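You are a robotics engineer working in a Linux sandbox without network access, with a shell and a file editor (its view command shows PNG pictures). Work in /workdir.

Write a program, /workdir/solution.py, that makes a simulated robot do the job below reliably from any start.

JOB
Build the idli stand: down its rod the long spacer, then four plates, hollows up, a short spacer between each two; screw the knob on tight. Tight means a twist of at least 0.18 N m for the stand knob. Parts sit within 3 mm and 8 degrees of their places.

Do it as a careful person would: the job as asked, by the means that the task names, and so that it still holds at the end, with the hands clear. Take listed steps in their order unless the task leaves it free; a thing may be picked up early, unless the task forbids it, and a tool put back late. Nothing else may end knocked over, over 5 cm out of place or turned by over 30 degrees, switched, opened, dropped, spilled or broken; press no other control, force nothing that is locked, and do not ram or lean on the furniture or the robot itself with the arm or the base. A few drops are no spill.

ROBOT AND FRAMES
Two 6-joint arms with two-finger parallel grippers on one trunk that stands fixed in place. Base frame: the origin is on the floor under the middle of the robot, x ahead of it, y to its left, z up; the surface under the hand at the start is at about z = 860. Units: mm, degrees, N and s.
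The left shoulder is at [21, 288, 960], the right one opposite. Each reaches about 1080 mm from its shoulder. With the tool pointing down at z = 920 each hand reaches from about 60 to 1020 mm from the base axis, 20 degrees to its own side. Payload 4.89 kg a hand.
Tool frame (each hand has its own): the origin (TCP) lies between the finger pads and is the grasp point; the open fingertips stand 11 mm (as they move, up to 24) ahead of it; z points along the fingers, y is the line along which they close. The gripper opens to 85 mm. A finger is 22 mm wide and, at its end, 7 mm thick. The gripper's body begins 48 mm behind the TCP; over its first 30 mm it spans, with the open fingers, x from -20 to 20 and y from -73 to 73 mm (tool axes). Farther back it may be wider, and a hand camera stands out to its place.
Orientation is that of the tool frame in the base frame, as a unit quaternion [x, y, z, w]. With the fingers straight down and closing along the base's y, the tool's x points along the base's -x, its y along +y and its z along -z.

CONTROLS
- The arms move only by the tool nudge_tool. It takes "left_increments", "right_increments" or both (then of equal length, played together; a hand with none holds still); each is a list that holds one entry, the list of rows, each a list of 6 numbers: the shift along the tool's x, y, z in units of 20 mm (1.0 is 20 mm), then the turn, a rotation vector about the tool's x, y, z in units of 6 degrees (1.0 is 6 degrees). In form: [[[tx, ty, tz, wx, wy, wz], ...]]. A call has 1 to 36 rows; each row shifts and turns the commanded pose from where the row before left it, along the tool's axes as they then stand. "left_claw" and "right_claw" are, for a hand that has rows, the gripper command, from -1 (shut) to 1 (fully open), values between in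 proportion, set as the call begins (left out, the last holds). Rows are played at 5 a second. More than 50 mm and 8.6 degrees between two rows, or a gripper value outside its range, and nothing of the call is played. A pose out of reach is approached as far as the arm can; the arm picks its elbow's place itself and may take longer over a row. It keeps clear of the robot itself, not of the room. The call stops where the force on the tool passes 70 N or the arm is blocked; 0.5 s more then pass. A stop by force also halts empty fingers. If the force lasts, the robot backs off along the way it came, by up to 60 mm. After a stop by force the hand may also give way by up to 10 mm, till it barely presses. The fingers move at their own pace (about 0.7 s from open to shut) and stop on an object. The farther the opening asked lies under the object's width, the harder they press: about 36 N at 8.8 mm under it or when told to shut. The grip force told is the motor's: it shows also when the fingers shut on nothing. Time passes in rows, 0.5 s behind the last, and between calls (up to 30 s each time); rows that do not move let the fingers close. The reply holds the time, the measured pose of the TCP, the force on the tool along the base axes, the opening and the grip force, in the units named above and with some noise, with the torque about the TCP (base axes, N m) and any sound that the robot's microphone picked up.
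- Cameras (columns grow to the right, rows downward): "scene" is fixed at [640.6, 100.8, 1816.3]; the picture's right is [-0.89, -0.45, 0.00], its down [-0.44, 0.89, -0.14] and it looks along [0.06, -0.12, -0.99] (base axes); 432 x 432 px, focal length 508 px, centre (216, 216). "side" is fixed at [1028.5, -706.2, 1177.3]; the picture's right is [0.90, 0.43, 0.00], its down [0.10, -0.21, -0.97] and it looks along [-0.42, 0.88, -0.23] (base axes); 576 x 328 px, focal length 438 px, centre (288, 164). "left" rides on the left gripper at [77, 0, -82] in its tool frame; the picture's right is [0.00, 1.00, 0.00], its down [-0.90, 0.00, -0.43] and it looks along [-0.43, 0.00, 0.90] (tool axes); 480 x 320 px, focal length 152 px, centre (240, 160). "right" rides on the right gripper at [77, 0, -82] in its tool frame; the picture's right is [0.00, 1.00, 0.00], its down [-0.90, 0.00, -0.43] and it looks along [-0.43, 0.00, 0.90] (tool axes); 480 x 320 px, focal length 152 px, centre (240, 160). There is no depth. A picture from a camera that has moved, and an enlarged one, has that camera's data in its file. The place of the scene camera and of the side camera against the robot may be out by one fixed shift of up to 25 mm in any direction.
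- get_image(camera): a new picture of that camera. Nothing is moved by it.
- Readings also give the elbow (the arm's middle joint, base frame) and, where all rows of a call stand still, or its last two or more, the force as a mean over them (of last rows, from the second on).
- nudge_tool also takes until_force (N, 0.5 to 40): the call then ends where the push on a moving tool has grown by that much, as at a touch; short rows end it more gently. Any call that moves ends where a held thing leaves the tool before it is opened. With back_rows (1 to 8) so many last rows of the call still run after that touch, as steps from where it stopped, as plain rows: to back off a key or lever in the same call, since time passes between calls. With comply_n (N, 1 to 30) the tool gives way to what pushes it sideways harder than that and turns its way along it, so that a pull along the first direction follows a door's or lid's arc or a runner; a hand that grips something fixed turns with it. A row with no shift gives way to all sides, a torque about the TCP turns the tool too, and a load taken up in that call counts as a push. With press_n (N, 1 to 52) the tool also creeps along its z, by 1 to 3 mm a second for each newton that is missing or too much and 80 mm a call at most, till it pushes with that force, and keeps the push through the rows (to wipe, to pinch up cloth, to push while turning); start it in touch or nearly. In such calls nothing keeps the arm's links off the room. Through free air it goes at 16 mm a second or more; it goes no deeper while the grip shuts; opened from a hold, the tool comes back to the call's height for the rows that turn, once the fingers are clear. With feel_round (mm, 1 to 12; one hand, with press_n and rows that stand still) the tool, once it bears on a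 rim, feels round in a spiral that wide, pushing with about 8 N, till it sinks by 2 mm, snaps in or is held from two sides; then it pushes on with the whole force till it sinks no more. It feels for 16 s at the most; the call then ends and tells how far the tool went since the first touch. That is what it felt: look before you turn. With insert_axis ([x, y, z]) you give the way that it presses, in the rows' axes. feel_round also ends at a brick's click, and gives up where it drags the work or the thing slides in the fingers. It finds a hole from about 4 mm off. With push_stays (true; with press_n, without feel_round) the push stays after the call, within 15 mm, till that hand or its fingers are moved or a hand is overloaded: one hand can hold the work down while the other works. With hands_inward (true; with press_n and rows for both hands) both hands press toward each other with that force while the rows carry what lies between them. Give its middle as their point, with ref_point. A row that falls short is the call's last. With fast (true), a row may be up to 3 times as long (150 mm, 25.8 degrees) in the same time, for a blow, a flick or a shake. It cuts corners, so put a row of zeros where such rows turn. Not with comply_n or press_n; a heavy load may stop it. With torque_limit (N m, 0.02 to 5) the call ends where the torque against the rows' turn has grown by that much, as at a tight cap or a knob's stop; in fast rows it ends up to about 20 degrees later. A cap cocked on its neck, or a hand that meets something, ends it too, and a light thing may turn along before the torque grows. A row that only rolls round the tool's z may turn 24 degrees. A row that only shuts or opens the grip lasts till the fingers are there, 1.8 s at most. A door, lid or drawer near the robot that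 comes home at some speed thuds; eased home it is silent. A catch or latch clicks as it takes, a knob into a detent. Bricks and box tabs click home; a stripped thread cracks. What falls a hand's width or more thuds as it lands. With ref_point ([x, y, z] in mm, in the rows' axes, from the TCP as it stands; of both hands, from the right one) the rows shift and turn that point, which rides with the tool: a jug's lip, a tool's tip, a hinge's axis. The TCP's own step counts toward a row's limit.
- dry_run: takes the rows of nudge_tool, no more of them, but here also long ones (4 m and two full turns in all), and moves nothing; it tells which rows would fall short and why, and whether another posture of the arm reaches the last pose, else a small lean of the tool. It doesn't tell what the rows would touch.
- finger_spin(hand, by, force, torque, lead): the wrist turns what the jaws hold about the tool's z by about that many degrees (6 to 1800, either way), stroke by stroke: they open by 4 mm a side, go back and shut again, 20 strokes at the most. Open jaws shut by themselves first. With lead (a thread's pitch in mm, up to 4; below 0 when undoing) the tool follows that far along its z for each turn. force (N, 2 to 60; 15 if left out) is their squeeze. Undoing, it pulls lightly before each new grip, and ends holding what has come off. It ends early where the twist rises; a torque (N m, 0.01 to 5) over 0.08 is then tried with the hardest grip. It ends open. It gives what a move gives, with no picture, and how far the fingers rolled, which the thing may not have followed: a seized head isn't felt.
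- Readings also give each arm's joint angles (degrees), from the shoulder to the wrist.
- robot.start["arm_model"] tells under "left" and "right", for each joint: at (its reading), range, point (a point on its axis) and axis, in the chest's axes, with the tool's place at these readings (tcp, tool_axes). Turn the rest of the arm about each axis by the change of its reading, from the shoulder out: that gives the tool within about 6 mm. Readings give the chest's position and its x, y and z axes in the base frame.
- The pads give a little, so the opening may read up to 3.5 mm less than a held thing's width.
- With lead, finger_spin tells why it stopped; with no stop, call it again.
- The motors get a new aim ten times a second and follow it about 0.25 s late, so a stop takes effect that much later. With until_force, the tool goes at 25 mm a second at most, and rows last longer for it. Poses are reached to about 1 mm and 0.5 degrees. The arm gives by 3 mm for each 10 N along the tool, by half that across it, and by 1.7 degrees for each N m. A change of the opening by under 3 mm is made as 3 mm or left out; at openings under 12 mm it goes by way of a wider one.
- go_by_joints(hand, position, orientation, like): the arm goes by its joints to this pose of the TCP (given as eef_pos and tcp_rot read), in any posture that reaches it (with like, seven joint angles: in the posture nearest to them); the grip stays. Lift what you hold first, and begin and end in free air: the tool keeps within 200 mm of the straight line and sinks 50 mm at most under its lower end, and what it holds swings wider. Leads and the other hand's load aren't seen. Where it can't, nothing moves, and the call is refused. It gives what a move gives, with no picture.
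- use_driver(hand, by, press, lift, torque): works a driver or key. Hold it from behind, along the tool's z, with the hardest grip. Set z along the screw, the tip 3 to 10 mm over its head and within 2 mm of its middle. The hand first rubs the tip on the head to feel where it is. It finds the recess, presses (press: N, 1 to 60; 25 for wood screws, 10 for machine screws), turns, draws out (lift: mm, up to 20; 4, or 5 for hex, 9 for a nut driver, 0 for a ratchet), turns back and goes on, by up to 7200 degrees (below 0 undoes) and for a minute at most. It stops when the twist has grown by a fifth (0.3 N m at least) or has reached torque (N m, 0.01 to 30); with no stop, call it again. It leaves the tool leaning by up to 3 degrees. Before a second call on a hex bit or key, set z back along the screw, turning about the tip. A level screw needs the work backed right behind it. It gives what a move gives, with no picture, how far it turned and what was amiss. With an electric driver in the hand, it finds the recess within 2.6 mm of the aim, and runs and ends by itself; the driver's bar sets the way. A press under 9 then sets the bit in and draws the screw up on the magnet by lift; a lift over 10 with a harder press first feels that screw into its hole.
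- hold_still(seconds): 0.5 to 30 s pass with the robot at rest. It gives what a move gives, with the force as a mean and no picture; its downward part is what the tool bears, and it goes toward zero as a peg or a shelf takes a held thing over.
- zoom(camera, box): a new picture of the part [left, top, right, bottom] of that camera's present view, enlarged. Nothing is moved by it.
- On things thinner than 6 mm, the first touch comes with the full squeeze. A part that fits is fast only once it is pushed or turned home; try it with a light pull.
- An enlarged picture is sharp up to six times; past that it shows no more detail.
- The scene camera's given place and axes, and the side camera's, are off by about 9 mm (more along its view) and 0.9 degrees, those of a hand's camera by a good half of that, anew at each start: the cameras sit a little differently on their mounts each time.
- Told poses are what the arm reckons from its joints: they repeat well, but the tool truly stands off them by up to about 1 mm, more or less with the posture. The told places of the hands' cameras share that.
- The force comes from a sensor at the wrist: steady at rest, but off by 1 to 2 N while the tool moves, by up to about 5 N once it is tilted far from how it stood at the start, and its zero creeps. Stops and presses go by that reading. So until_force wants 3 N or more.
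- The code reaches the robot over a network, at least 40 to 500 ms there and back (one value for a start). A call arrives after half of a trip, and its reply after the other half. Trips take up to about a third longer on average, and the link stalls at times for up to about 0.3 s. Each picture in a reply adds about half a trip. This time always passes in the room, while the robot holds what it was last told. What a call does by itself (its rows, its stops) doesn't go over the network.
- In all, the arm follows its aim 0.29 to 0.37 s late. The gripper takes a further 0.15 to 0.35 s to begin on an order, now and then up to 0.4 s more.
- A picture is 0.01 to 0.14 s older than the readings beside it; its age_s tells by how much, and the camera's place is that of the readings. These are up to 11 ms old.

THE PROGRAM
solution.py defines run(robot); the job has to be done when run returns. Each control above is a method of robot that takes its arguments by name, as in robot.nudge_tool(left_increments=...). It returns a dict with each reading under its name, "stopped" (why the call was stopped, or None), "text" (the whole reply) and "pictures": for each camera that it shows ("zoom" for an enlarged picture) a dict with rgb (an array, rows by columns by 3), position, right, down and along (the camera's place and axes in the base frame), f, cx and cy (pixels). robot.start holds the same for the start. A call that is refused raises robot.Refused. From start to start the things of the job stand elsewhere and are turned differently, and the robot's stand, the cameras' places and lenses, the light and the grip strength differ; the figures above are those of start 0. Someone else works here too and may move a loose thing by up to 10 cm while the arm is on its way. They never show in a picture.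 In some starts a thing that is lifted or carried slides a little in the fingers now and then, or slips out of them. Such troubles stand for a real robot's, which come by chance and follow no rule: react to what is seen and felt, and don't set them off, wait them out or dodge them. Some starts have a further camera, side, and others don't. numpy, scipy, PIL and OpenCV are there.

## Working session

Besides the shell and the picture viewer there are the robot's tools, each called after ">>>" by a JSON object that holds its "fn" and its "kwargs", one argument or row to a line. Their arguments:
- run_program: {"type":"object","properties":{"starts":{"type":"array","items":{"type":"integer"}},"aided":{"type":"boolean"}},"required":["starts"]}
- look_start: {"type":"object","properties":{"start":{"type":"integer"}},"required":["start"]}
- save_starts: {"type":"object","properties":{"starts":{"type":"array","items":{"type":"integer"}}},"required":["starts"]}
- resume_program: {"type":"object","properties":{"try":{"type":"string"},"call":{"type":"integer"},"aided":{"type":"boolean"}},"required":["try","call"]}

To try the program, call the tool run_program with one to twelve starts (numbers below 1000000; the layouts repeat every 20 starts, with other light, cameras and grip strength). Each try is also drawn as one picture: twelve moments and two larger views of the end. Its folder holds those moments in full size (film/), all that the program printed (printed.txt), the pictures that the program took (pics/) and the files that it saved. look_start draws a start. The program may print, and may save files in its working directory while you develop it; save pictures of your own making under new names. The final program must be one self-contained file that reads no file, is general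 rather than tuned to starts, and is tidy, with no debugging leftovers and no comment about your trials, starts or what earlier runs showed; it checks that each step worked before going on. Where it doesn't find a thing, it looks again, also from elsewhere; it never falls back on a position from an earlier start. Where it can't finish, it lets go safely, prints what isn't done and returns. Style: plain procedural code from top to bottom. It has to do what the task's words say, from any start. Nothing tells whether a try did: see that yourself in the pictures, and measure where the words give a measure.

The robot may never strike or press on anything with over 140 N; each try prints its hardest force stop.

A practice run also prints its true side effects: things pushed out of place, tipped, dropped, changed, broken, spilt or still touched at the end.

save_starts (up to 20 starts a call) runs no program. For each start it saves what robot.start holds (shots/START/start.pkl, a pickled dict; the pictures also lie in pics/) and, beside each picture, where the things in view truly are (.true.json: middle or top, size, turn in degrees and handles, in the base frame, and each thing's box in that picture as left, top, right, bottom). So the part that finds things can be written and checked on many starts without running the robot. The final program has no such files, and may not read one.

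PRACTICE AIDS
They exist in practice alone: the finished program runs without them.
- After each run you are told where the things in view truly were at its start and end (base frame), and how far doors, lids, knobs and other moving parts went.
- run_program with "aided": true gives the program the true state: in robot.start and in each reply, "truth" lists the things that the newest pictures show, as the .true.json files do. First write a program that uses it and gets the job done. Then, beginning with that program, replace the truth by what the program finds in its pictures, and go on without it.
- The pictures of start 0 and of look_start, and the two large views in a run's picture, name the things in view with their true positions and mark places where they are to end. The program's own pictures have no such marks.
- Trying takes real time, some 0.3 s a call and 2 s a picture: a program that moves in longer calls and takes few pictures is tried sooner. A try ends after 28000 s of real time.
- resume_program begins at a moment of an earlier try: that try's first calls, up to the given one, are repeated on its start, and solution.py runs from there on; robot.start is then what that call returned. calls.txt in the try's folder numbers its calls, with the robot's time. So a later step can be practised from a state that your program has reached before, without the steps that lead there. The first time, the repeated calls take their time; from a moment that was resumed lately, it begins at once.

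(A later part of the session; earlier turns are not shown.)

>>> {"fn": "run_program", "kwargs": {
  "starts": [301,303,305,307,309,311,313,315],
  "aided": true
}}

```text
start 301: the program crashed; ended at 169 s after 74 calls; force stops 0; side effects: none; picture: runs/030_start301/film.png
truly, at the start (base frame, mm): long spacer middle [775.0, -40.0, 881.0], turned -90.0 degrees; idli plate middle [750.0, 225.0, 880.0], turned -90.0 degrees; short spacer middle [712.0, -92.0, 875.0], turned 83.0 degrees; idli plate middle [900.0, 225.0, 880.0], turned -65.0 degrees; short spacer middle [715.0, -160.0, 875.0], turned -90.0 degrees; idli plate middle [900.0, 50.0, 880.0], turned -40.0 degrees; short spacer middle [698.0, -32.0, 875.0], turned -14.0 degrees; idli plate middle [900.0, -125.0, 880.0], turned -15.0 degrees; stand knob middle [755.0, -162.0, 882.0], turned 169.0 degrees; idli stand foot middle [750.0, 50.0, 944.0], turned -90.0 degrees; coconut half middle [740.0, -390.0, 885.0], turned -90.0 degrees; peanut meal bowl middle [700.0, -490.0, 879.0], turned -90.0 degrees; blue parts board middle [825.0, 50.0, 864.0], turned -90.0 degrees
truly, at the end (base frame, mm): long spacer middle [775.0, -40.0, 881.0], turned -90.0 degrees; idli plate middle [750.0, 225.0, 880.0], turned -90.0 degrees; short spacer middle [712.0, -92.0, 875.0], turned 83.0 degrees; idli plate middle [900.0, 225.0, 880.0], turned -65.0 degrees; short spacer middle [715.0, -160.0, 875.0], turned -90.0 degrees; idli plate middle [900.0, 50.0, 880.0], turned -40.0 degrees; short spacer middle [698.0, -32.0, 875.0], turned -14.0 degrees; idli plate middle [900.0, -125.0, 880.0], turned -15.0 degrees; stand knob middle [755.0, -162.0, 882.0], turned 169.0 degrees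; peanut meal bowl middle [700.0, -490.0, 879.0], turned -90.0 degrees; coconut half middle [740.0, -390.0, 885.0], turned -90.0 degrees; spice box lid middle [800.0, -680.0, 932.0], turned -90.0 degrees; coconut scraper crank middle [960.0, -327.0, 970.0], turned to 0.0 degrees (shut 0.0, open 360.0); round spice box middle [800.0, -680.0, 888.0], turned -90.0 degrees
truly, parts that move: coconut scraper crank turns from 0 (shut) to 360 (open) degrees: 0 at the start, 0 to 0 on the way, 0 at the end; lime press lever turns from 0 (shut) to 100 (open) degrees: 100 at the start, 100 to 100 on the way, 100 at the end; coffee mill crank turns from 0 (shut) to 360 (open) degrees: 0 at the start, 0 to 0 on the way, 0 at the end
Traceback (most recent call last):
  File "solution.py", line 1425, in run
    _G.log=open('log.txt','w'); _run(_Robot(robot)); print('cpu %.0f'%_time.process_time())
                                ~~~~^^^^^^^^^^^^^^^
  File "solution.py", line 1355, in run
    put_on(job, kind)
    ~~~~~~^^^^^^^^^^^
  File "solution.py", line 1327, in put_on
    part = next_part(job, kind)
  File "solution.py", line 1396, in g
    try: r=f(*a,**k)
           ~^^^^^^^^
  File "solution.py", line 783, in next_part
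    take_stock(job)
    ~~~~~~~~~~^^^^^
  File "solution.py", line 1396, in g
    try: r=f(*a,**k)
           ~^^^^^^^^
  File "solution.py", line 767, in take_stock
    find_parts(job, pictures, empty)
    ~~~~~~~~~~^^^^^^^^^^^^^^^^^^^^^^
  File "solution.py", line 737, in find_parts
    inspect(job, spot, "plate")
    ~~~~~~~^^^^^^^^^^^^^^^^^^^^
  File "solution.py", line 1396, in g
    try: r=f(*a,**k)
           ~^^^^^^^^
  File "solution.py", line 683, in inspect
    return bool(pictures) and enlist(job, fit_plate(pictures, spot))
                                          ~~~~~~~~~^^^^^^^^^^^^^^^^
  File "solution.py", line 1396, in g
    try: r=f(*a,**k)
           ~^^^^^^^^
  File "solution.py", line 606, in fit_plate
    upright, upturned = (fit_loose(pictures, shape, spots) for shape in ("plate", "upturned plate"))
    ^^^^^^^^^^^^^^^^^
  File "solution.py", line 606, in <genexpr>
    upright, upturned = (fit_loose(pictures, shape, spots) for shape in ("plate", "upturned plate"))
                         ~~~~~~~~~^^^^^^^^^^^^^^^^^^^^^^^^
  File "solution.py", line 1400, in g
    _say('<' if enter else '-',name,*([] if enter else [_fmt(v) for v in a[1:2]]),'=',_fmt(r),extra(*a) if extra else '','%.0fs'%dt if dt>2 else '')
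                                                                                      ~~~~^^^
  File "solution.py", line 1379, in _fmt
    T=[t for t in _G.truth if t['name']==_NAME[x.kind]]
                                         ~~~~~^^^^^^^^
KeyError: 'upturned plate'

start 303: the program crashed; ended at 327 s after 160 calls; force stops 0; side effects: none; picture: runs/030_start303/film.png
truly, at the start (base frame, mm): long spacer middle [725.0, 10.0, 881.0], turned -90.0 degrees; idli plate middle [700.0, 275.0, 880.0], turned -90.0 degrees; short spacer middle [665.0, -50.0, 875.0], turned -90.0 degrees; idli plate middle [850.0, 275.0, 880.0], turned -65.0 degrees; short spacer middle [673.0, -106.0, 875.0], turned -63.0 degrees; idli plate middle [850.0, 100.0, 880.0], turned -40.0 degrees; short spacer middle [665.0, 10.0, 875.0], turned -90.0 degrees; idli plate middle [850.0, -75.0, 880.0], turned -15.0 degrees; stand knob middle [636.0, -211.0, 874.0], turned 166.0 degrees; coconut half middle [690.0, -340.0, 885.0], turned -90.0 degrees; peanut meal bowl middle [650.0, -440.0, 879.0], turned -90.0 degrees; idli stand foot middle [700.0, 100.0, 944.0], turned -90.0 degrees; blue parts board middle [775.0, 100.0, 864.0], turned -90.0 degrees; coconut scraper crank middle [910.0, -277.0, 970.0], turned to 0.0 degrees (shut 0.0, open 360.0)
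truly, at the end (base frame, mm): long spacer middle [700.0, 101.0, 893.0], turned -91.0 degrees; idli plate middle [697.0, 280.0, 880.0], turned -91.0 degrees; short spacer middle [665.0, -50.0, 875.0], turned -90.0 degrees; idli plate middle [850.0, 275.0, 880.0], turned -65.0 degrees; short spacer middle [673.0, -106.0, 875.0], turned -63.0 degrees; idli plate middle [767.0, 153.0, 881.0], turned -58.0 degrees; short spacer middle [665.0, 10.0, 875.0], turned -90.0 degrees; idli plate middle [850.0, -75.0, 880.0], turned -15.0 degrees; stand knob middle [636.0, -211.0, 874.0], turned 166.0 degrees; idli stand foot middle [700.0, 100.0, 944.0], turned -90.0 degrees; blue parts board middle [775.0, 100.0, 864.0], turned -90.0 degrees; coconut scraper crank middle [910.0, -277.0, 970.0], turned to 0.0 degrees (shut 0.0, open 360.0); coconut half middle [690.0, -340.0, 885.0], turned -90.0 degrees; coffee mill crank middle [1030.0, -59.0, 974.0], turned to 0.0 degrees (shut 0.0, open 360.0); peanut meal bowl middle [650.0, -440.0, 879.0], turned -90.0 degrees
truly, parts that move: coconut scraper crank turns from 0 (shut) to 360 (open) degrees: 0 at the start, 0 to 0 on the way, 0 at the end; third top prep drawer slides from 0 (shut) to 290 (open) mm: 0 at the start, 0 to 0 on the way, 0 at the end; second top prep drawer slides from 0 (shut) to 290 (open) mm: 0 at the start, 0 to 0 on the way, 0 at the end; lime press lever turns from 0 (shut) to 100 (open) degrees: 100 at the start, 100 to 100 on the way, 100 at the end; coffee mill crank turns from 0 (shut) to 360 (open) degrees: 0 at the start, 0 to 0 on the way, 0 at the end; puri press lid turns from 0 (shut) to 100 (open) degrees: 100 at the start, 100 to 100 on the way, 100 at the end
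Traceback (most recent call last):
  File "solution.py", line 1425, in run
    _G.log=open('log.txt','w'); _run(_Robot(robot)); print('cpu %.0f'%_time.process_time())
                                ~~~~^^^^^^^^^^^^^^^
  File "solution.py", line 1355, in run
    put_on(job, kind)
    ~~~~~~^^^^^^^^^^^
  File "solution.py", line 1342, in put_on
    track_down(job, kind, part.middle)
    ~~~~~~~~~~^^^^^^^^^^^^^^^^^^^^^^^^
  File "solution.py", line 1396, in g
    try: r=f(*a,**k)
           ~^^^^^^^^
  File "solution.py", line 1145, in track_down
    if not inspect(job, spot, kind) or job.blocked:
           ~~~~~~~^^^^^^^^^^^^^^^^^
  File "solution.py", line 1396, in g
    try: r=f(*a,**k)
           ~^^^^^^^^
  File "solution.py", line 683, in inspect
    return bool(pictures) and enlist(job, fit_plate(pictures, spot))
                                          ~~~~~~~~~^^^^^^^^^^^^^^^^
  File "solution.py", line 1396, in g
    try: r=f(*a,**k)
           ~^^^^^^^^
  File "solution.py", line 606, in fit_plate
    upright, upturned = (fit_loose(pictures, shape, spots) for shape in ("plate", "upturned plate"))
    ^^^^^^^^^^^^^^^^^
  File "solution.py", line 606, in <genexpr>
    upright, upturned = (fit_loose(pictures, shape, spots) for shape in ("plate", "upturned plate"))
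                         ~~~~~~~~~^^^^^^^^^^^^^^^^^^^^^^^^
  File "solution.py", line 1400, in g
    _say('<' if enter else '-',name,*([] if enter else [_fmt(v) for v in a[1:2]]),'=',_fmt(r),extra(*a) if extra else '','%.0fs'%dt if dt>2 else '')
                                                                                      ~~~~^^^
  File "solution.py", line 1379, in _fmt
    T=[t for t in _G.truth if t['name']==_NAME[x.kind]]
                                         ~~~~~^^^^^^^^
KeyError: 'upturned plate'

start 305: the program crashed; ended at 74 s after 50 calls; force stops 0; side effects: none; picture: runs/030_start305/film.png
truly, at the start (base frame, mm): long spacer middle [625.0, 110.0, 881.0], turned -90.0 degrees; idli plate middle [600.0, 375.0, 880.0], turned -90.0 degrees; short spacer middle [565.0, 50.0, 875.0], turned -90.0 degrees; idli plate middle [760.0, 410.0, 880.0], turned -7.0 degrees; short spacer middle [582.0, 1.0, 875.0], turned -5.0 degrees; idli plate middle [750.0, 200.0, 880.0], turned -40.0 degrees; short spacer middle [565.0, 110.0, 875.0], turned -90.0 degrees; idli plate middle [768.0, 11.0, 880.0], turned 91.0 degrees; stand knob middle [626.0, -57.0, 882.0], turned 119.0 degrees; coconut half middle [590.0, -240.0, 885.0], turned -90.0 degrees; coconut scraper crank middle [810.0, -177.0, 970.0], turned to 0.0 degrees (shut 0.0, open 360.0); peanut meal bowl middle [550.0, -340.0, 879.0], turned -90.0 degrees; idli stand foot middle [600.0, 200.0, 944.0], turned -90.0 degrees; blue parts board middle [675.0, 200.0, 864.0], turned -90.0 degrees
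truly, at the end (base frame, mm): long spacer middle [625.0, 110.0, 881.0], turned -90.0 degrees; idli plate middle [600.0, 375.0, 880.0], turned -90.0 degrees; short spacer middle [565.0, 50.0, 875.0], turned -90.0 degrees; idli plate middle [760.0, 410.0, 880.0], turned -7.0 degrees; short spacer middle [582.0, 1.0, 875.0], turned -5.0 degrees; idli plate middle [750.0, 200.0, 880.0], turned -40.0 degrees; short spacer middle [565.0, 110.0, 875.0], turned -90.0 degrees; idli plate middle [768.0, 11.0, 880.0], turned 91.0 degrees; stand knob middle [626.0, -57.0, 882.0], turned 119.0 degrees; peanut meal bowl middle [550.0, -340.0, 879.0], turned -90.0 degrees; coconut half middle [590.0, -240.0, 885.0], turned -90.0 degrees; spice box lid middle [650.0, -530.0, 932.0], turned -90.0 degrees; coconut scraper crank middle [810.0, -177.0, 970.0], turned to 0.0 degrees (shut 0.0, open 360.0); round spice box middle [650.0, -530.0, 888.0], turned -90.0 degrees; rolling pin middle [700.0, 535.0, 879.0], turned -90.0 degrees
truly, parts that move: coconut scraper crank turns from 0 (shut) to 360 (open) degrees: 0 at the start, 0 to 0 on the way, 0 at the end; lime press lever turns from 0 (shut) to 100 (open) degrees: 100 at the start, 100 to 100 on the way, 100 at the end; coffee mill crank turns from 0 (shut) to 360 (open) degrees: 0 at the start, 0 to 0 on the way, 0 at the end
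Traceback (most recent call last):
  File "solution.py", line 1425, in run
    _G.log=open('log.txt','w'); _run(_Robot(robot)); print('cpu %.0f'%_time.process_time())
                                ~~~~^^^^^^^^^^^^^^^
  File "solution.py", line 1355, in run
    put_on(job, kind)
    ~~~~~~^^^^^^^^^^^
  File "solution.py", line 1327, in put_on
    part = next_part(job, kind)
  File "solution.py", line 1396, in g
    try: r=f(*a,**k)
           ~^^^^^^^^
  File "solution.py", line 783, in next_part
    take_stock(job)
    ~~~~~~~~~~^^^^^
  File "solution.py", line 1396, in g
    try: r=f(*a,**k)
           ~^^^^^^^^
  File "solution.py", line 767, in take_stock
    find_parts(job, pictures, empty)
    ~~~~~~~~~~^^^^^^^^^^^^^^^^^^^^^^
  File "solution.py", line 737, in find_parts
    inspect(job, spot, "plate")
    ~~~~~~~^^^^^^^^^^^^^^^^^^^^
  File "solution.py", line 1396, in g
    try: r=f(*a,**k)
           ~^^^^^^^^
  File "solution.py", line 683, in inspect
    return bool(pictures) and enlist(job, fit_plate(pictures, spot))
                                          ~~~~~~~~~^^^^^^^^^^^^^^^^
  File "solution.py", line 1396, in g
    try: r=f(*a,**k)
           ~^^^^^^^^
  File "solution.py", line 606, in fit_plate
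    upright, upturned = (fit_loose(pictures, shape, spots) for shape in ("plate", "upturned plate"))
    ^^^^^^^^^^^^^^^^^
  File "solution.py", line 606, in <genexpr>
    upright, upturned = (fit_loose(pictures, shape, spots) for shape in ("plate", "upturned plate"))
                         ~~~~~~~~~^^^^^^^^^^^^^^^^^^^^^^^^
  File "solution.py", line 1400, in g
    _say('<' if enter else '-',name,*([] if enter else [_fmt(v) for v in a[1:2]]),'=',_fmt(r),extra(*a) if extra else '','%.0fs'%dt if dt>2 else '')
                                                                                      ~~~~^^^
  File "solution.py", line 1379, in _fmt
    T=[t for t in _G.truth if t['name']==_NAME[x.kind]]
                                         ~~~~~^^^^^^^^
KeyError: 'upturned plate'

start 307: the program crashed; ended at 159 s after 74 calls; force stops 0; side effects: none; picture: runs/030_start307/film.png
truly, at the start (base frame, mm): long spacer middle [725.0, 10.0, 881.0], turned -90.0 degrees; idli plate middle [700.0, 275.0, 880.0], turned -90.0 degrees; short spacer middle [650.0, -64.0, 875.0], turned 167.0 degrees; idli plate middle [850.0, 275.0, 880.0], turned -65.0 degrees; short spacer middle [647.0, -97.0, 875.0], turned 82.0 degrees; idli plate middle [850.0, 100.0, 880.0], turned -40.0 degrees; short spacer middle [665.0, 10.0, 875.0], turned -90.0 degrees; idli plate middle [850.0, -75.0, 880.0], turned -15.0 degrees; stand knob middle [614.0, 45.0, 874.0], turned 67.0 degrees; idli stand foot middle [700.0, 100.0, 944.0], turned -90.0 degrees; blue parts board middle [775.0, 100.0, 864.0], turned -90.0 degrees; coconut half middle [690.0, -340.0, 885.0], turned -90.0 degrees; peanut meal bowl middle [650.0, -440.0, 879.0], turned -90.0 degrees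; third top prep drawer middle [490.0, 235.0, 717.0], slid to 0.0 (shut 0.0, open 290.0); rolling pin middle [800.0, 435.0, 879.0], turned -90.0 degrees
truly, at the end (base frame, mm): long spacer middle [725.0, 10.0, 881.0], turned -90.0 degrees; idli plate middle [700.0, 275.0, 880.0], turned -90.0 degrees; short spacer middle [650.0, -64.0, 875.0], turned 167.0 degrees; idli plate middle [850.0, 275.0, 880.0], turned -65.0 degrees; short spacer middle [647.0, -97.0, 875.0], turned 82.0 degrees; idli plate middle [850.0, 100.0, 880.0], turned -40.0 degrees; short spacer middle [665.0, 10.0, 875.0], turned -90.0 degrees; idli plate middle [850.0, -75.0, 880.0], turned -15.0 degrees; stand knob middle [614.0, 45.0, 874.0], turned 67.0 degrees; peanut meal bowl middle [650.0, -440.0, 879.0], turned -90.0 degrees; coconut half middle [690.0, -340.0, 885.0], turned -90.0 degrees; spice box lid middle [750.0, -630.0, 932.0], turned -90.0 degrees; round spice box middle [750.0, -630.0, 888.0], turned -90.0 degrees; coconut scraper crank middle [910.0, -277.0, 970.0], turned to 0.0 degrees (shut 0.0, open 360.0)
truly, parts that move: third top prep drawer slides from 0 (shut) to 290 (open) mm: 0 at the start, 0 to 0 on the way, 0 at the end; coconut scraper crank turns from 0 (shut) to 360 (open) degrees: 0 at the start, 0 to 0 on the way, 0 at the end; second top prep drawer slides from 0 (shut) to 290 (open) mm: 0 at the start, 0 to 0 on the way, 0 at the end; lime press lever turns from 0 (shut) to 100 (open) degrees: 100 at the start, 100 to 100 on the way, 100 at the end; coffee mill crank turns from 0 (shut) to 360 (open) degrees: 0 at the start, 0 to 0 on the way, 0 at the end
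Traceback (most recent call last):
  File "solution.py", line 1425, in run
    _G.log=open('log.txt','w'); _run(_Robot(robot)); print('cpu %.0f'%_time.process_time())
                                ~~~~^^^^^^^^^^^^^^^
  File "solution.py", line 1355, in run
    put_on(job, kind)
    ~~~~~~^^^^^^^^^^^
  File "solution.py", line 1327, in put_on
    part = next_part(job, kind)
  File "solution.py", line 1396, in g
    try: r=f(*a,**k)
           ~^^^^^^^^
  File "solution.py", line 783, in next_part
    take_stock(job)
    ~~~~~~~~~~^^^^^
  File "solution.py", line 1396, in g
    try: r=f(*a,**k)
           ~^^^^^^^^
  File "solution.py", line 767, in take_stock
    find_parts(job, pictures, empty)
    ~~~~~~~~~~^^^^^^^^^^^^^^^^^^^^^^
  File "solution.py", line 737, in find_parts
    inspect(job, spot, "plate")
    ~~~~~~~^^^^^^^^^^^^^^^^^^^^
  File "solution.py", line 1396, in g
    try: r=f(*a,**k)
           ~^^^^^^^^
  File "solution.py", line 683, in inspect
    return bool(pictures) and enlist(job, fit_plate(pictures, spot))
                                          ~~~~~~~~~^^^^^^^^^^^^^^^^
  File "solution.py", line 1396, in g
    try: r=f(*a,**k)
           ~^^^^^^^^
  File "solution.py", line 606, in fit_plate
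    upright, upturned = (fit_loose(pictures, shape, spots) for shape in ("plate", "upturned plate"))
    ^^^^^^^^^^^^^^^^^
  File "solution.py", line 606, in <genexpr>
    upright, upturned = (fit_loose(pictures, shape, spots) for shape in ("plate", "upturned plate"))
                         ~~~~~~~~~^^^^^^^^^^^^^^^^^^^^^^^^
  File "solution.py", line 1400, in g
    _say('<' if enter else '-',name,*([] if enter else [_fmt(v) for v in a[1:2]]),'=',_fmt(r),extra(*a) if extra else '','%.0fs'%dt if dt>2 else '')
                                                                                      ~~~~^^^
  File "solution.py", line 1379, in _fmt
    T=[t for t in _G.truth if t['name']==_NAME[x.kind]]
                                         ~~~~~^^^^^^^^
KeyError: 'upturned plate'

start 309: the program crashed; ended at 411 s after 219 calls; force stops 0; side effects: none; picture: runs/030_start309/film.png
truly, at the start (base frame, mm): long spacer middle [615.0, -38.0, 881.0], turned 110.0 degrees; idli plate middle [600.0, 225.0, 880.0], turned -90.0 degrees; short spacer middle [565.0, -100.0, 875.0], turned -90.0 degrees; idli plate middle [750.0, 225.0, 880.0], turned -65.0 degrees; short spacer middle [565.0, -160.0, 875.0], turned -90.0 degrees; idli plate middle [750.0, 50.0, 880.0], turned -40.0 degrees; short spacer middle [552.0, -34.0, 875.0], turned 115.0 degrees; idli plate middle [750.0, -125.0, 880.0], turned -15.0 degrees; stand knob middle [514.0, -137.0, 874.0], turned 8.0 degrees; idli stand foot middle [600.0, 50.0, 944.0], turned -90.0 degrees; coconut half middle [590.0, -390.0, 885.0], turned -90.0 degrees; blue parts board middle [675.0, 50.0, 864.0], turned -90.0 degrees; peanut meal bowl middle [550.0, -490.0, 879.0], turned -90.0 degrees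; rolling pin middle [700.0, 385.0, 879.0], turned -90.0 degrees; coconut scraper crank middle [810.0, -327.0, 970.0], turned to 0.0 degrees (shut 0.0, open 360.0)
truly, at the end (base frame, mm): long spacer middle [720.0, -43.0, 875.0], turned -57.0 degrees; idli plate middle [600.0, 225.0, 880.0], turned -90.0 degrees; short spacer middle [565.0, -100.0, 875.0], turned -90.0 degrees; idli plate middle [750.0, 225.0, 880.0], turned -65.0 degrees; short spacer middle [565.0, -160.0, 875.0], turned -90.0 degrees; idli plate middle [767.0, 56.0, 880.0], turned -41.0 degrees; short spacer middle [552.0, -34.0, 875.0], turned 115.0 degrees; idli plate middle [750.0, -125.0, 880.0], turned -15.0 degrees; stand knob middle [514.0, -137.0, 874.0], turned 8.0 degrees; idli stand foot middle [600.0, 50.0, 944.0], turned -90.0 degrees; blue parts board middle [675.0, 50.0, 864.0], turned -90.0 degrees; coconut half middle [590.0, -390.0, 885.0], turned -90.0 degrees; coconut scraper crank middle [810.0, -327.0, 970.0], turned to 0.0 degrees (shut 0.0, open 360.0); peanut meal bowl middle [550.0, -490.0, 879.0], turned -90.0 degrees; coffee mill crank middle [930.0, -110.0, 974.0], turned to 0.0 degrees (shut 0.0, open 360.0); spice box lid middle [650.0, -680.0, 932.0], turned -90.0 degrees
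truly, parts that move: coconut scraper crank turns from 0 (shut) to 360 (open) degrees: 0 at the start, 0 to 0 on the way, 0 at the end; lime press lever turns from 0 (shut) to 100 (open) degrees: 100 at the start, 100 to 100 on the way, 100 at the end; coffee mill crank turns from 0 (shut) to 360 (open) degrees: 0 at the start, 0 to 0 on the way, 0 at the end; puri press lid turns from 0 (shut) to 100 (open) degrees: 100 at the start, 100 to 100 on the way, 100 at the end
Traceback (most recent call last):
  File "solution.py", line 1425, in run
    _G.log=open('log.txt','w'); _run(_Robot(robot)); print('cpu %.0f'%_time.process_time())
                                ~~~~^^^^^^^^^^^^^^^
  File "solution.py", line 1355, in run
    put_on(job, kind)
    ~~~~~~^^^^^^^^^^^
  File "solution.py", line 1342, in put_on
    track_down(job, kind, part.middle)
    ~~~~~~~~~~^^^^^^^^^^^^^^^^^^^^^^^^
  File "solution.py", line 1396, in g
    try: r=f(*a,**k)
           ~^^^^^^^^
  File "solution.py", line 1146, in track_down
    take_stock(job)
    ~~~~~~~~~~^^^^^
  File "solution.py", line 1396, in g
    try: r=f(*a,**k)
           ~^^^^^^^^
  File "solution.py", line 766, in take_stock
    inspect(job, part.middle, part.kind)
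    ~~~~~~~^^^^^^^^^^^^^^^^^^^^^^^^^^^^^
  File "solution.py", line 1396, in g
    try: r=f(*a,**k)
           ~^^^^^^^^
  File "solution.py", line 683, in inspect
    return bool(pictures) and enlist(job, fit_plate(pictures, spot))
                                          ~~~~~~~~~^^^^^^^^^^^^^^^^
  File "solution.py", line 1396, in g
    try: r=f(*a,**k)
           ~^^^^^^^^
  File "solution.py", line 606, in fit_plate
    upright, upturned = (fit_loose(pictures, shape, spots) for shape in ("plate", "upturned plate"))
    ^^^^^^^^^^^^^^^^^
  File "solution.py", line 606, in <genexpr>
    upright, upturned = (fit_loose(pictures, shape, spots) for shape in ("plate", "upturned plate"))
                         ~~~~~~~~~^^^^^^^^^^^^^^^^^^^^^^^^
  File "solution.py", line 1400, in g
    _say('<' if enter else '-',name,*([] if enter else [_fmt(v) for v in a[1:2]]),'=',_fmt(r),extra(*a) if extra else '','%.0fs'%dt if dt>2 else '')
                                                                                      ~~~~^^^
  File "solution.py", line 1379, in _fmt
    T=[t for t in _G.truth if t['name']==_NAME[x.kind]]
                                         ~~~~~^^^^^^^^
KeyError: 'upturned plate'

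start 311: the program crashed; ended at 95 s after 52 calls; force stops 0; side effects: none; picture: runs/030_start311/film.png
truly, at the start (base frame, mm): long spacer middle [775.0, 10.0, 881.0], turned -90.0 degrees; idli plate middle [750.0, 275.0, 880.0], turned -90.0 degrees; short spacer middle [715.0, -50.0, 875.0], turned -90.0 degrees; idli plate middle [900.0, 275.0, 880.0], turned -65.0 degrees; short spacer middle [715.0, -110.0, 875.0], turned -90.0 degrees; idli plate middle [900.0, 100.0, 880.0], turned -40.0 degrees; short spacer middle [733.0, -4.0, 875.0], turned 104.0 degrees; idli plate middle [900.0, -75.0, 880.0], turned -15.0 degrees; stand knob middle [767.0, -155.0, 882.0], turned 76.0 degrees; coconut half middle [740.0, -340.0, 885.0], turned -90.0 degrees; peanut meal bowl middle [700.0, -440.0, 879.0], turned -90.0 degrees; idli stand foot middle [750.0, 100.0, 944.0], turned -90.0 degrees; coconut scraper crank middle [960.0, -277.0, 970.0], turned to 0.0 degrees (shut 0.0, open 360.0)
truly, at the end (base frame, mm): long spacer middle [775.0, 10.0, 881.0], turned -90.0 degrees; idli plate middle [750.0, 275.0, 880.0], turned -90.0 degrees; short spacer middle [715.0, -50.0, 875.0], turned -90.0 degrees; idli plate middle [900.0, 275.0, 880.0], turned -65.0 degrees; short spacer middle [715.0, -110.0, 875.0], turned -90.0 degrees; idli plate middle [900.0, 100.0, 880.0], turned -40.0 degrees; short spacer middle [733.0, -4.0, 875.0], turned 104.0 degrees; idli plate middle [900.0, -75.0, 880.0], turned -15.0 degrees; stand knob middle [767.0, -155.0, 882.0], turned 76.0 degrees; coconut half middle [740.0, -340.0, 885.0], turned -90.0 degrees; idli stand foot middle [750.0, 100.0, 944.0], turned -90.0 degrees; coconut scraper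 crank middle [960.0, -277.0, 970.0], turned to 0.0 degrees (shut 0.0, open 360.0); blue parts board middle [825.0, 100.0, 864.0], turned -90.0 degrees; peanut meal bowl middle [700.0, -440.0, 879.0], turned -90.0 degrees; coffee mill crank middle [1080.0, -60.0, 974.0], turned to 0.0 degrees (shut 0.0, open 360.0)
truly, parts that move: coconut scraper crank turns from 0 (shut) to 360 (open) degrees: 0 at the start, 0 to 0 on the way, 0 at the end; lime press lever turns from 0 (shut) to 100 (open) degrees: 100 at the start, 100 to 100 on the way, 100 at the end; coffee mill crank turns from 0 (shut) to 360 (open) degrees: 0 at the start, 0 to 0 on the way, 0 at the end
Traceback (most recent call last):
  File "solution.py", line 1425, in run
    _G.log=open('log.txt','w'); _run(_Robot(robot)); print('cpu %.0f'%_time.process_time())
                                ~~~~^^^^^^^^^^^^^^^
  File "solution.py", line 1355, in run
    put_on(job, kind)
    ~~~~~~^^^^^^^^^^^
  File "solution.py", line 1327, in put_on
    part = next_part(job, kind)
  File "solution.py", line 1396, in g
    try: r=f(*a,**k)
           ~^^^^^^^^
  File "solution.py", line 783, in next_part
    take_stock(job)
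    ~~~~~~~~~~^^^^^
  File "solution.py", line 1396, in g
    try: r=f(*a,**k)
           ~^^^^^^^^
  File "solution.py", line 767, in take_stock
    find_parts(job, pictures, empty)
    ~~~~~~~~~~^^^^^^^^^^^^^^^^^^^^^^
  File "solution.py", line 737, in find_parts
    inspect(job, spot, "plate")
    ~~~~~~~^^^^^^^^^^^^^^^^^^^^
  File "solution.py", line 1396, in g
    try: r=f(*a,**k)
           ~^^^^^^^^
  File "solution.py", line 683, in inspect
    return bool(pictures) and enlist(job, fit_plate(pictures, spot))
                                          ~~~~~~~~~^^^^^^^^^^^^^^^^
  File "solution.py", line 1396, in g
    try: r=f(*a,**k)
           ~^^^^^^^^
  File "solution.py", line 606, in fit_plate
    upright, upturned = (fit_loose(pictures, shape, spots) for shape in ("plate", "upturned plate"))
    ^^^^^^^^^^^^^^^^^
  File "solution.py", line 606, in <genexpr>
    upright, upturned = (fit_loose(pictures, shape, spots) for shape in ("plate", "upturned plate"))
                         ~~~~~~~~~^^^^^^^^^^^^^^^^^^^^^^^^
  File "solution.py", line 1400, in g
    _say('<' if enter else '-',name,*([] if enter else [_fmt(v) for v in a[1:2]]),'=',_fmt(r),extra(*a) if extra else '','%.0fs'%dt if dt>2 else '')
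                                                                                      ~~~~^^^
  File "solution.py", line 1379, in _fmt
    T=[t for t in _G.truth if t['name']==_NAME[x.kind]]
                                         ~~~~~^^^^^^^^
KeyError: 'upturned plate'

start 313: the program crashed; ended at 123 s after 64 calls; force stops 0; side effects: none; picture: runs/030_start313/film.png
truly, at the start (base frame, mm): long spacer middle [625.0, -90.0, 881.0], turned -90.0 degrees; idli plate middle [600.0, 175.0, 880.0], turned -90.0 degrees; short spacer middle [565.0, -150.0, 875.0], turned -90.0 degrees; idli plate middle [750.0, 175.0, 880.0], turned -65.0 degrees; short spacer middle [553.0, -203.0, 875.0], turned 101.0 degrees; idli plate middle [750.0, 0.0, 880.0], turned -40.0 degrees; short spacer middle [553.0, -77.0, 875.0], turned -56.0 degrees; idli plate middle [750.0, -175.0, 880.0], turned -15.0 degrees; stand knob middle [619.0, -238.0, 882.0], turned -151.0 degrees; coconut half middle [590.0, -440.0, 885.0], turned -90.0 degrees; idli stand foot middle [600.0, 0.0, 944.0], turned -90.0 degrees; coconut scraper crank middle [810.0, -377.0, 970.0], turned to 0.0 degrees (shut 0.0, open 360.0); peanut meal bowl middle [550.0, -540.0, 879.0], turned -90.0 degrees; blue parts board middle [675.0, 0.0, 864.0], turned -90.0 degrees
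truly, at the end (base frame, mm): long spacer middle [625.0, -90.0, 881.0], turned -90.0 degrees; idli plate middle [600.0, 175.0, 880.0], turned -90.0 degrees; short spacer middle [565.0, -150.0, 875.0], turned -90.0 degrees; idli plate middle [750.0, 175.0, 880.0], turned -65.0 degrees; short spacer middle [553.0, -203.0, 875.0], turned 101.0 degrees; idli plate middle [750.0, 0.0, 880.0], turned -40.0 degrees; short spacer middle [553.0, -77.0, 875.0], turned -56.0 degrees; idli plate middle [750.0, -175.0, 880.0], turned -15.0 degrees; stand knob middle [619.0, -238.0, 882.0], turned -151.0 degrees; coconut scraper crank middle [810.0, -377.0, 970.0], turned to 0.0 degrees (shut 0.0, open 360.0); coffee mill crank middle [930.0, -159.0, 974.0], turned to 0.0 degrees (shut 0.0, open 360.0); coconut half middle [590.0, -440.0, 885.0], turned -90.0 degrees; blue parts board middle [675.0, 0.0, 864.0], turned -90.0 degrees; idli stand foot middle [600.0, 0.0, 944.0], turned -90.0 degrees; coffee bowl middle [1030.0, -210.0, 883.0], turned -90.0 degrees; round rolling board middle [635.0, 500.0, 877.0], turned -90.0 degrees
truly, parts that move: coconut scraper crank turns from 0 (shut) to 360 (open) degrees: 0 at the start, 0 to 0 on the way, 0 at the end; coffee mill crank turns from 0 (shut) to 360 (open) degrees: 0 at the start, 0 to 0 on the way, 0 at the end; second top prep drawer slides from 0 (shut) to 290 (open) mm: 0 at the start, 0 to 0 on the way, 0 at the end; lime press lever turns from 0 (shut) to 100 (open) degrees: 100 at the start, 100 to 100 on the way, 100 at the end; third top prep drawer slides from 0 (shut) to 290 (open) mm: 0 at the start, 0 to 0 on the way, 0 at the end; puri press lid turns from 0 (shut) to 100 (open) degrees: 100 at the start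, 100 to 100 on the way, 100 at the end
Traceback (most recent call last):
  File "solution.py", line 1425, in run
    _G.log=open('log.txt','w'); _run(_Robot(robot)); print('cpu %.0f'%_time.process_time())
                                ~~~~^^^^^^^^^^^^^^^
  File "solution.py", line 1355, in run
    put_on(job, kind)
    ~~~~~~^^^^^^^^^^^
  File "solution.py", line 1327, in put_on
    part = next_part(job, kind)
  File "solution.py", line 1396, in g
    try: r=f(*a,**k)
           ~^^^^^^^^
  File "solution.py", line 783, in next_part
    take_stock(job)
    ~~~~~~~~~~^^^^^
  File "solution.py", line 1396, in g
    try: r=f(*a,**k)
           ~^^^^^^^^
  File "solution.py", line 767, in take_stock
    find_parts(job, pictures, empty)
    ~~~~~~~~~~^^^^^^^^^^^^^^^^^^^^^^
  File "solution.py", line 737, in find_parts
    inspect(job, spot, "plate")
    ~~~~~~~^^^^^^^^^^^^^^^^^^^^
  File "solution.py", line 1396, in g
    try: r=f(*a,**k)
           ~^^^^^^^^
  File "solution.py", line 683, in inspect
    return bool(pictures) and enlist(job, fit_plate(pictures, spot))
                                          ~~~~~~~~~^^^^^^^^^^^^^^^^
  File "solution.py", line 1396, in g
    try: r=f(*a,**k)
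           ~^^^^^^^^
  File "solution.py", line 606, in fit_plate
    upright, upturned = (fit_loose(pictures, shape, spots) for shape in ("plate", "upturned plate"))
    ^^^^^^^^^^^^^^^^^
  File "solution.py", line 606, in <genexpr>
    upright, upturned = (fit_loose(pictures, shape, spots) for shape in ("plate", "upturned plate"))
                         ~~~~~~~~~^^^^^^^^^^^^^^^^^^^^^^^^
  File "solution.py", line 1400, in g
    _say('<' if enter else '-',name,*([] if enter else [_fmt(v) for v in a[1:2]]),'=',_fmt(r),extra(*a) if extra else '','%.0fs'%dt if dt>2 else '')
                                                                                      ~~~~^^^
  File "solution.py", line 1379, in _fmt
    T=[t for t in _G.truth if t['name']==_NAME[x.kind]]
                                         ~~~~~^^^^^^^^
KeyError: 'upturned plate'

start 315: the program crashed; ended at 91 s after 56 calls; force stops 0; side effects: none; picture: runs/030_start315/film.png
truly, at the start (base frame, mm): long spacer middle [605.0, -72.0, 881.0], turned 11.0 degrees; idli plate middle [600.0, 175.0, 880.0], turned -90.0 degrees; short spacer middle [565.0, -150.0, 875.0], turned -90.0 degrees; idli plate middle [750.0, 175.0, 880.0], turned -65.0 degrees; short spacer middle [565.0, -210.0, 875.0], turned -90.0 degrees; idli plate middle [750.0, 0.0, 880.0], turned -40.0 degrees; short spacer middle [565.0, -90.0, 875.0], turned -90.0 degrees; idli plate middle [750.0, -175.0, 880.0], turned -15.0 degrees; stand knob middle [474.0, -255.0, 874.0], turned -30.0 degrees; idli stand foot middle [600.0, 0.0, 944.0], turned -90.0 degrees; blue parts board middle [675.0, 0.0, 864.0], turned -90.0 degrees; coconut half middle [590.0, -440.0, 885.0], turned -90.0 degrees; rolling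 pin middle [700.0, 335.0, 879.0], turned -90.0 degrees; coconut scraper crank middle [810.0, -377.0, 970.0], turned to 0.0 degrees (shut 0.0, open 360.0); peanut meal bowl middle [550.0, -540.0, 879.0], turned -90.0 degrees
truly, at the end (base frame, mm): long spacer middle [605.0, -72.0, 881.0], turned 11.0 degrees; idli plate middle [600.0, 175.0, 880.0], turned -90.0 degrees; short spacer middle [565.0, -150.0, 875.0], turned -90.0 degrees; idli plate middle [750.0, 175.0, 880.0], turned -65.0 degrees; short spacer middle [565.0, -210.0, 875.0], turned -90.0 degrees; idli plate middle [750.0, 0.0, 880.0], turned -40.0 degrees; short spacer middle [565.0, -90.0, 875.0], turned -90.0 degrees; idli plate middle [750.0, -175.0, 880.0], turned -15.0 degrees; stand knob middle [474.0, -255.0, 874.0], turned -30.0 degrees; coconut scraper crank middle [810.0, -377.0, 970.0], turned to 0.0 degrees (shut 0.0, open 360.0); coffee mill crank middle [930.0, -159.0, 974.0], turned to 0.0 degrees (shut 0.0, open 360.0); coconut half middle [590.0, -440.0, 885.0], turned -90.0 degrees; blue parts board middle [675.0, 0.0, 864.0], turned -90.0 degrees; idli stand foot middle [600.0, 0.0, 944.0], turned -90.0 degrees; coffee bowl middle [1030.0, -210.0, 883.0], turned -90.0 degrees; round rolling board middle [635.0, 500.0, 877.0], turned -90.0 degrees
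truly, parts that move: coconut scraper crank turns from 0 (shut) to 360 (open) degrees: 0 at the start, 0 to 0 on the way, 0 at the end; coffee mill crank turns from 0 (shut) to 360 (open) degrees: 0 at the start, 0 to 0 on the way, 0 at the end; second top prep drawer slides from 0 (shut) to 290 (open) mm: 0 at the start, 0 to 0 on the way, 0 at the end; lime press lever turns from 0 (shut) to 100 (open) degrees: 100 at the start, 100 to 100 on the way, 100 at the end; third top prep drawer slides from 0 (shut) to 290 (open) mm: 0 at the start, 0 to 0 on the way, 0 at the end; puri press lid turns from 0 (shut) to 100 (open) degrees: 100 at the start, 100 to 100 on the way, 100 at the end
Traceback (most recent call last):
  File "solution.py", line 1425, in run
    _G.log=open('log.txt','w'); _run(_Robot(robot)); print('cpu %.0f'%_time.process_time())
                                ~~~~^^^^^^^^^^^^^^^
  File "solution.py", line 1355, in run
    put_on(job, kind)
    ~~~~~~^^^^^^^^^^^
  File "solution.py", line 1327, in put_on
    part = next_part(job, kind)
  File "solution.py", line 1396, in g
    try: r=f(*a,**k)
           ~^^^^^^^^
  File "solution.py", line 783, in next_part
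    take_stock(job)
    ~~~~~~~~~~^^^^^
  File "solution.py", line 1396, in g
    try: r=f(*a,**k)
           ~^^^^^^^^
  File "solution.py", line 767, in take_stock
    find_parts(job, pictures, empty)
    ~~~~~~~~~~^^^^^^^^^^^^^^^^^^^^^^
  File "solution.py", line 737, in find_parts
    inspect(job, spot, "plate")
    ~~~~~~~^^^^^^^^^^^^^^^^^^^^
  File "solution.py", line 1396, in g
    try: r=f(*a,**k)
           ~^^^^^^^^
  File "solution.py", line 683, in inspect
    return bool(pictures) and enlist(job, fit_plate(pictures, spot))
                                          ~~~~~~~~~^^^^^^^^^^^^^^^^
  File "solution.py", line 1396, in g
    try: r=f(*a,**k)
           ~^^^^^^^^
  File "solution.py", line 606, in fit_plate
    upright, upturned = (fit_loose(pictures, shape, spots) for shape in ("plate", "upturned plate"))
    ^^^^^^^^^^^^^^^^^
  File "solution.py", line 606, in <genexpr>
    upright, upturned = (fit_loose(pictures, shape, spots) for shape in ("plate", "upturned plate"))
                         ~~~~~~~~~^^^^^^^^^^^^^^^^^^^^^^^^
  File "solution.py", line 1400, in g
    _say('<' if enter else '-',name,*([] if enter else [_fmt(v) for v in a[1:2]]),'=',_fmt(r),extra(*a) if extra else '','%.0fs'%dt if dt>2 else '')
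                                                                                      ~~~~^^^
  File "solution.py", line 1379, in _fmt
    T=[t for t in _G.truth if t['name']==_NAME[x.kind]]
                                         ~~~~~^^^^^^^^
KeyError: 'upturned plate'
```

```bash
cd /workdir && ls && grep -n "_NAME" dev.py | head && cat hook_fuzz.txt && wc -l final.py
```

```text
build.sh
calt.py
data
dev.py
e1.py
e10.py
e11.py
e12.py
e2.py
e3.py
e4.py
e5.py
e6.py
e7.py
e8.py
e9.py
final.py
hook_flip.txt
hook_fuzz.txt
kin.py
ld.py
lg.sh
lib0.py
meas.py
mk_loose.py
mkjobs.py
mont.py
ortho.py
pics
plan0.py
prep.py
resume_hook.txt
runs
shots
solution.py
src
src_v1
src_v2
src_v3
src_v4
src_v5
start0
summ.py
t.py
t_board.py
t_clut.py
t_cm.py
t_dbg.py
t_hand.py
t_loose.py
t_loose2.py
t_plan.py
t_rank.py
t_shift.py
t_up.py
t_up2.py
t_up3.py
t_wide.py
t_zoomat.py
v
7:_NAME={'knob':'stand knob','long spacer':'long spacer','short spacer':'short spacer','plate':'idli plate','hub':'idli plate','rod':'idli stand foot'}
15:            T=[t for t in _G.truth if t['name']==_NAME[x.kind]]

_sight=sight_rod
def sight_rod(job,arm,poses):
    if not hasattr(job,'fuzz'):
        job.fuzz=np.random.default_rng(int(abs(arm.lens).sum()*1e4)); job.drops=list(job.fuzz.choice(_WHICH,_NDROP,replace=False))
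    if len(job.done) in job.drops:
        job.drops.remove(len(job.done))
        route=np.vstack([between(arm.pose,poses[0],10),between(poses[0],poses[1],10),between(poses[1],np.r_[job.rod[:2]-25*direction(poses[1][3])[:2],poses[1][2:]],10)])
        route=[p for p in route if reaches(arm,p)]
        fly(job,arm,route[job.fuzz.integers(len(route))],CARRY)
        if holds(arm):
            _say('!! FUZZ drop',arm.load.kind,arm.pose); set_jaws(arm,45); set_jaws(arm,0)
            _say('!! FUZZ after',_state(arm))
        if not holds(arm): return False
    return _sight(job,arm,poses)
1364 final.py
```

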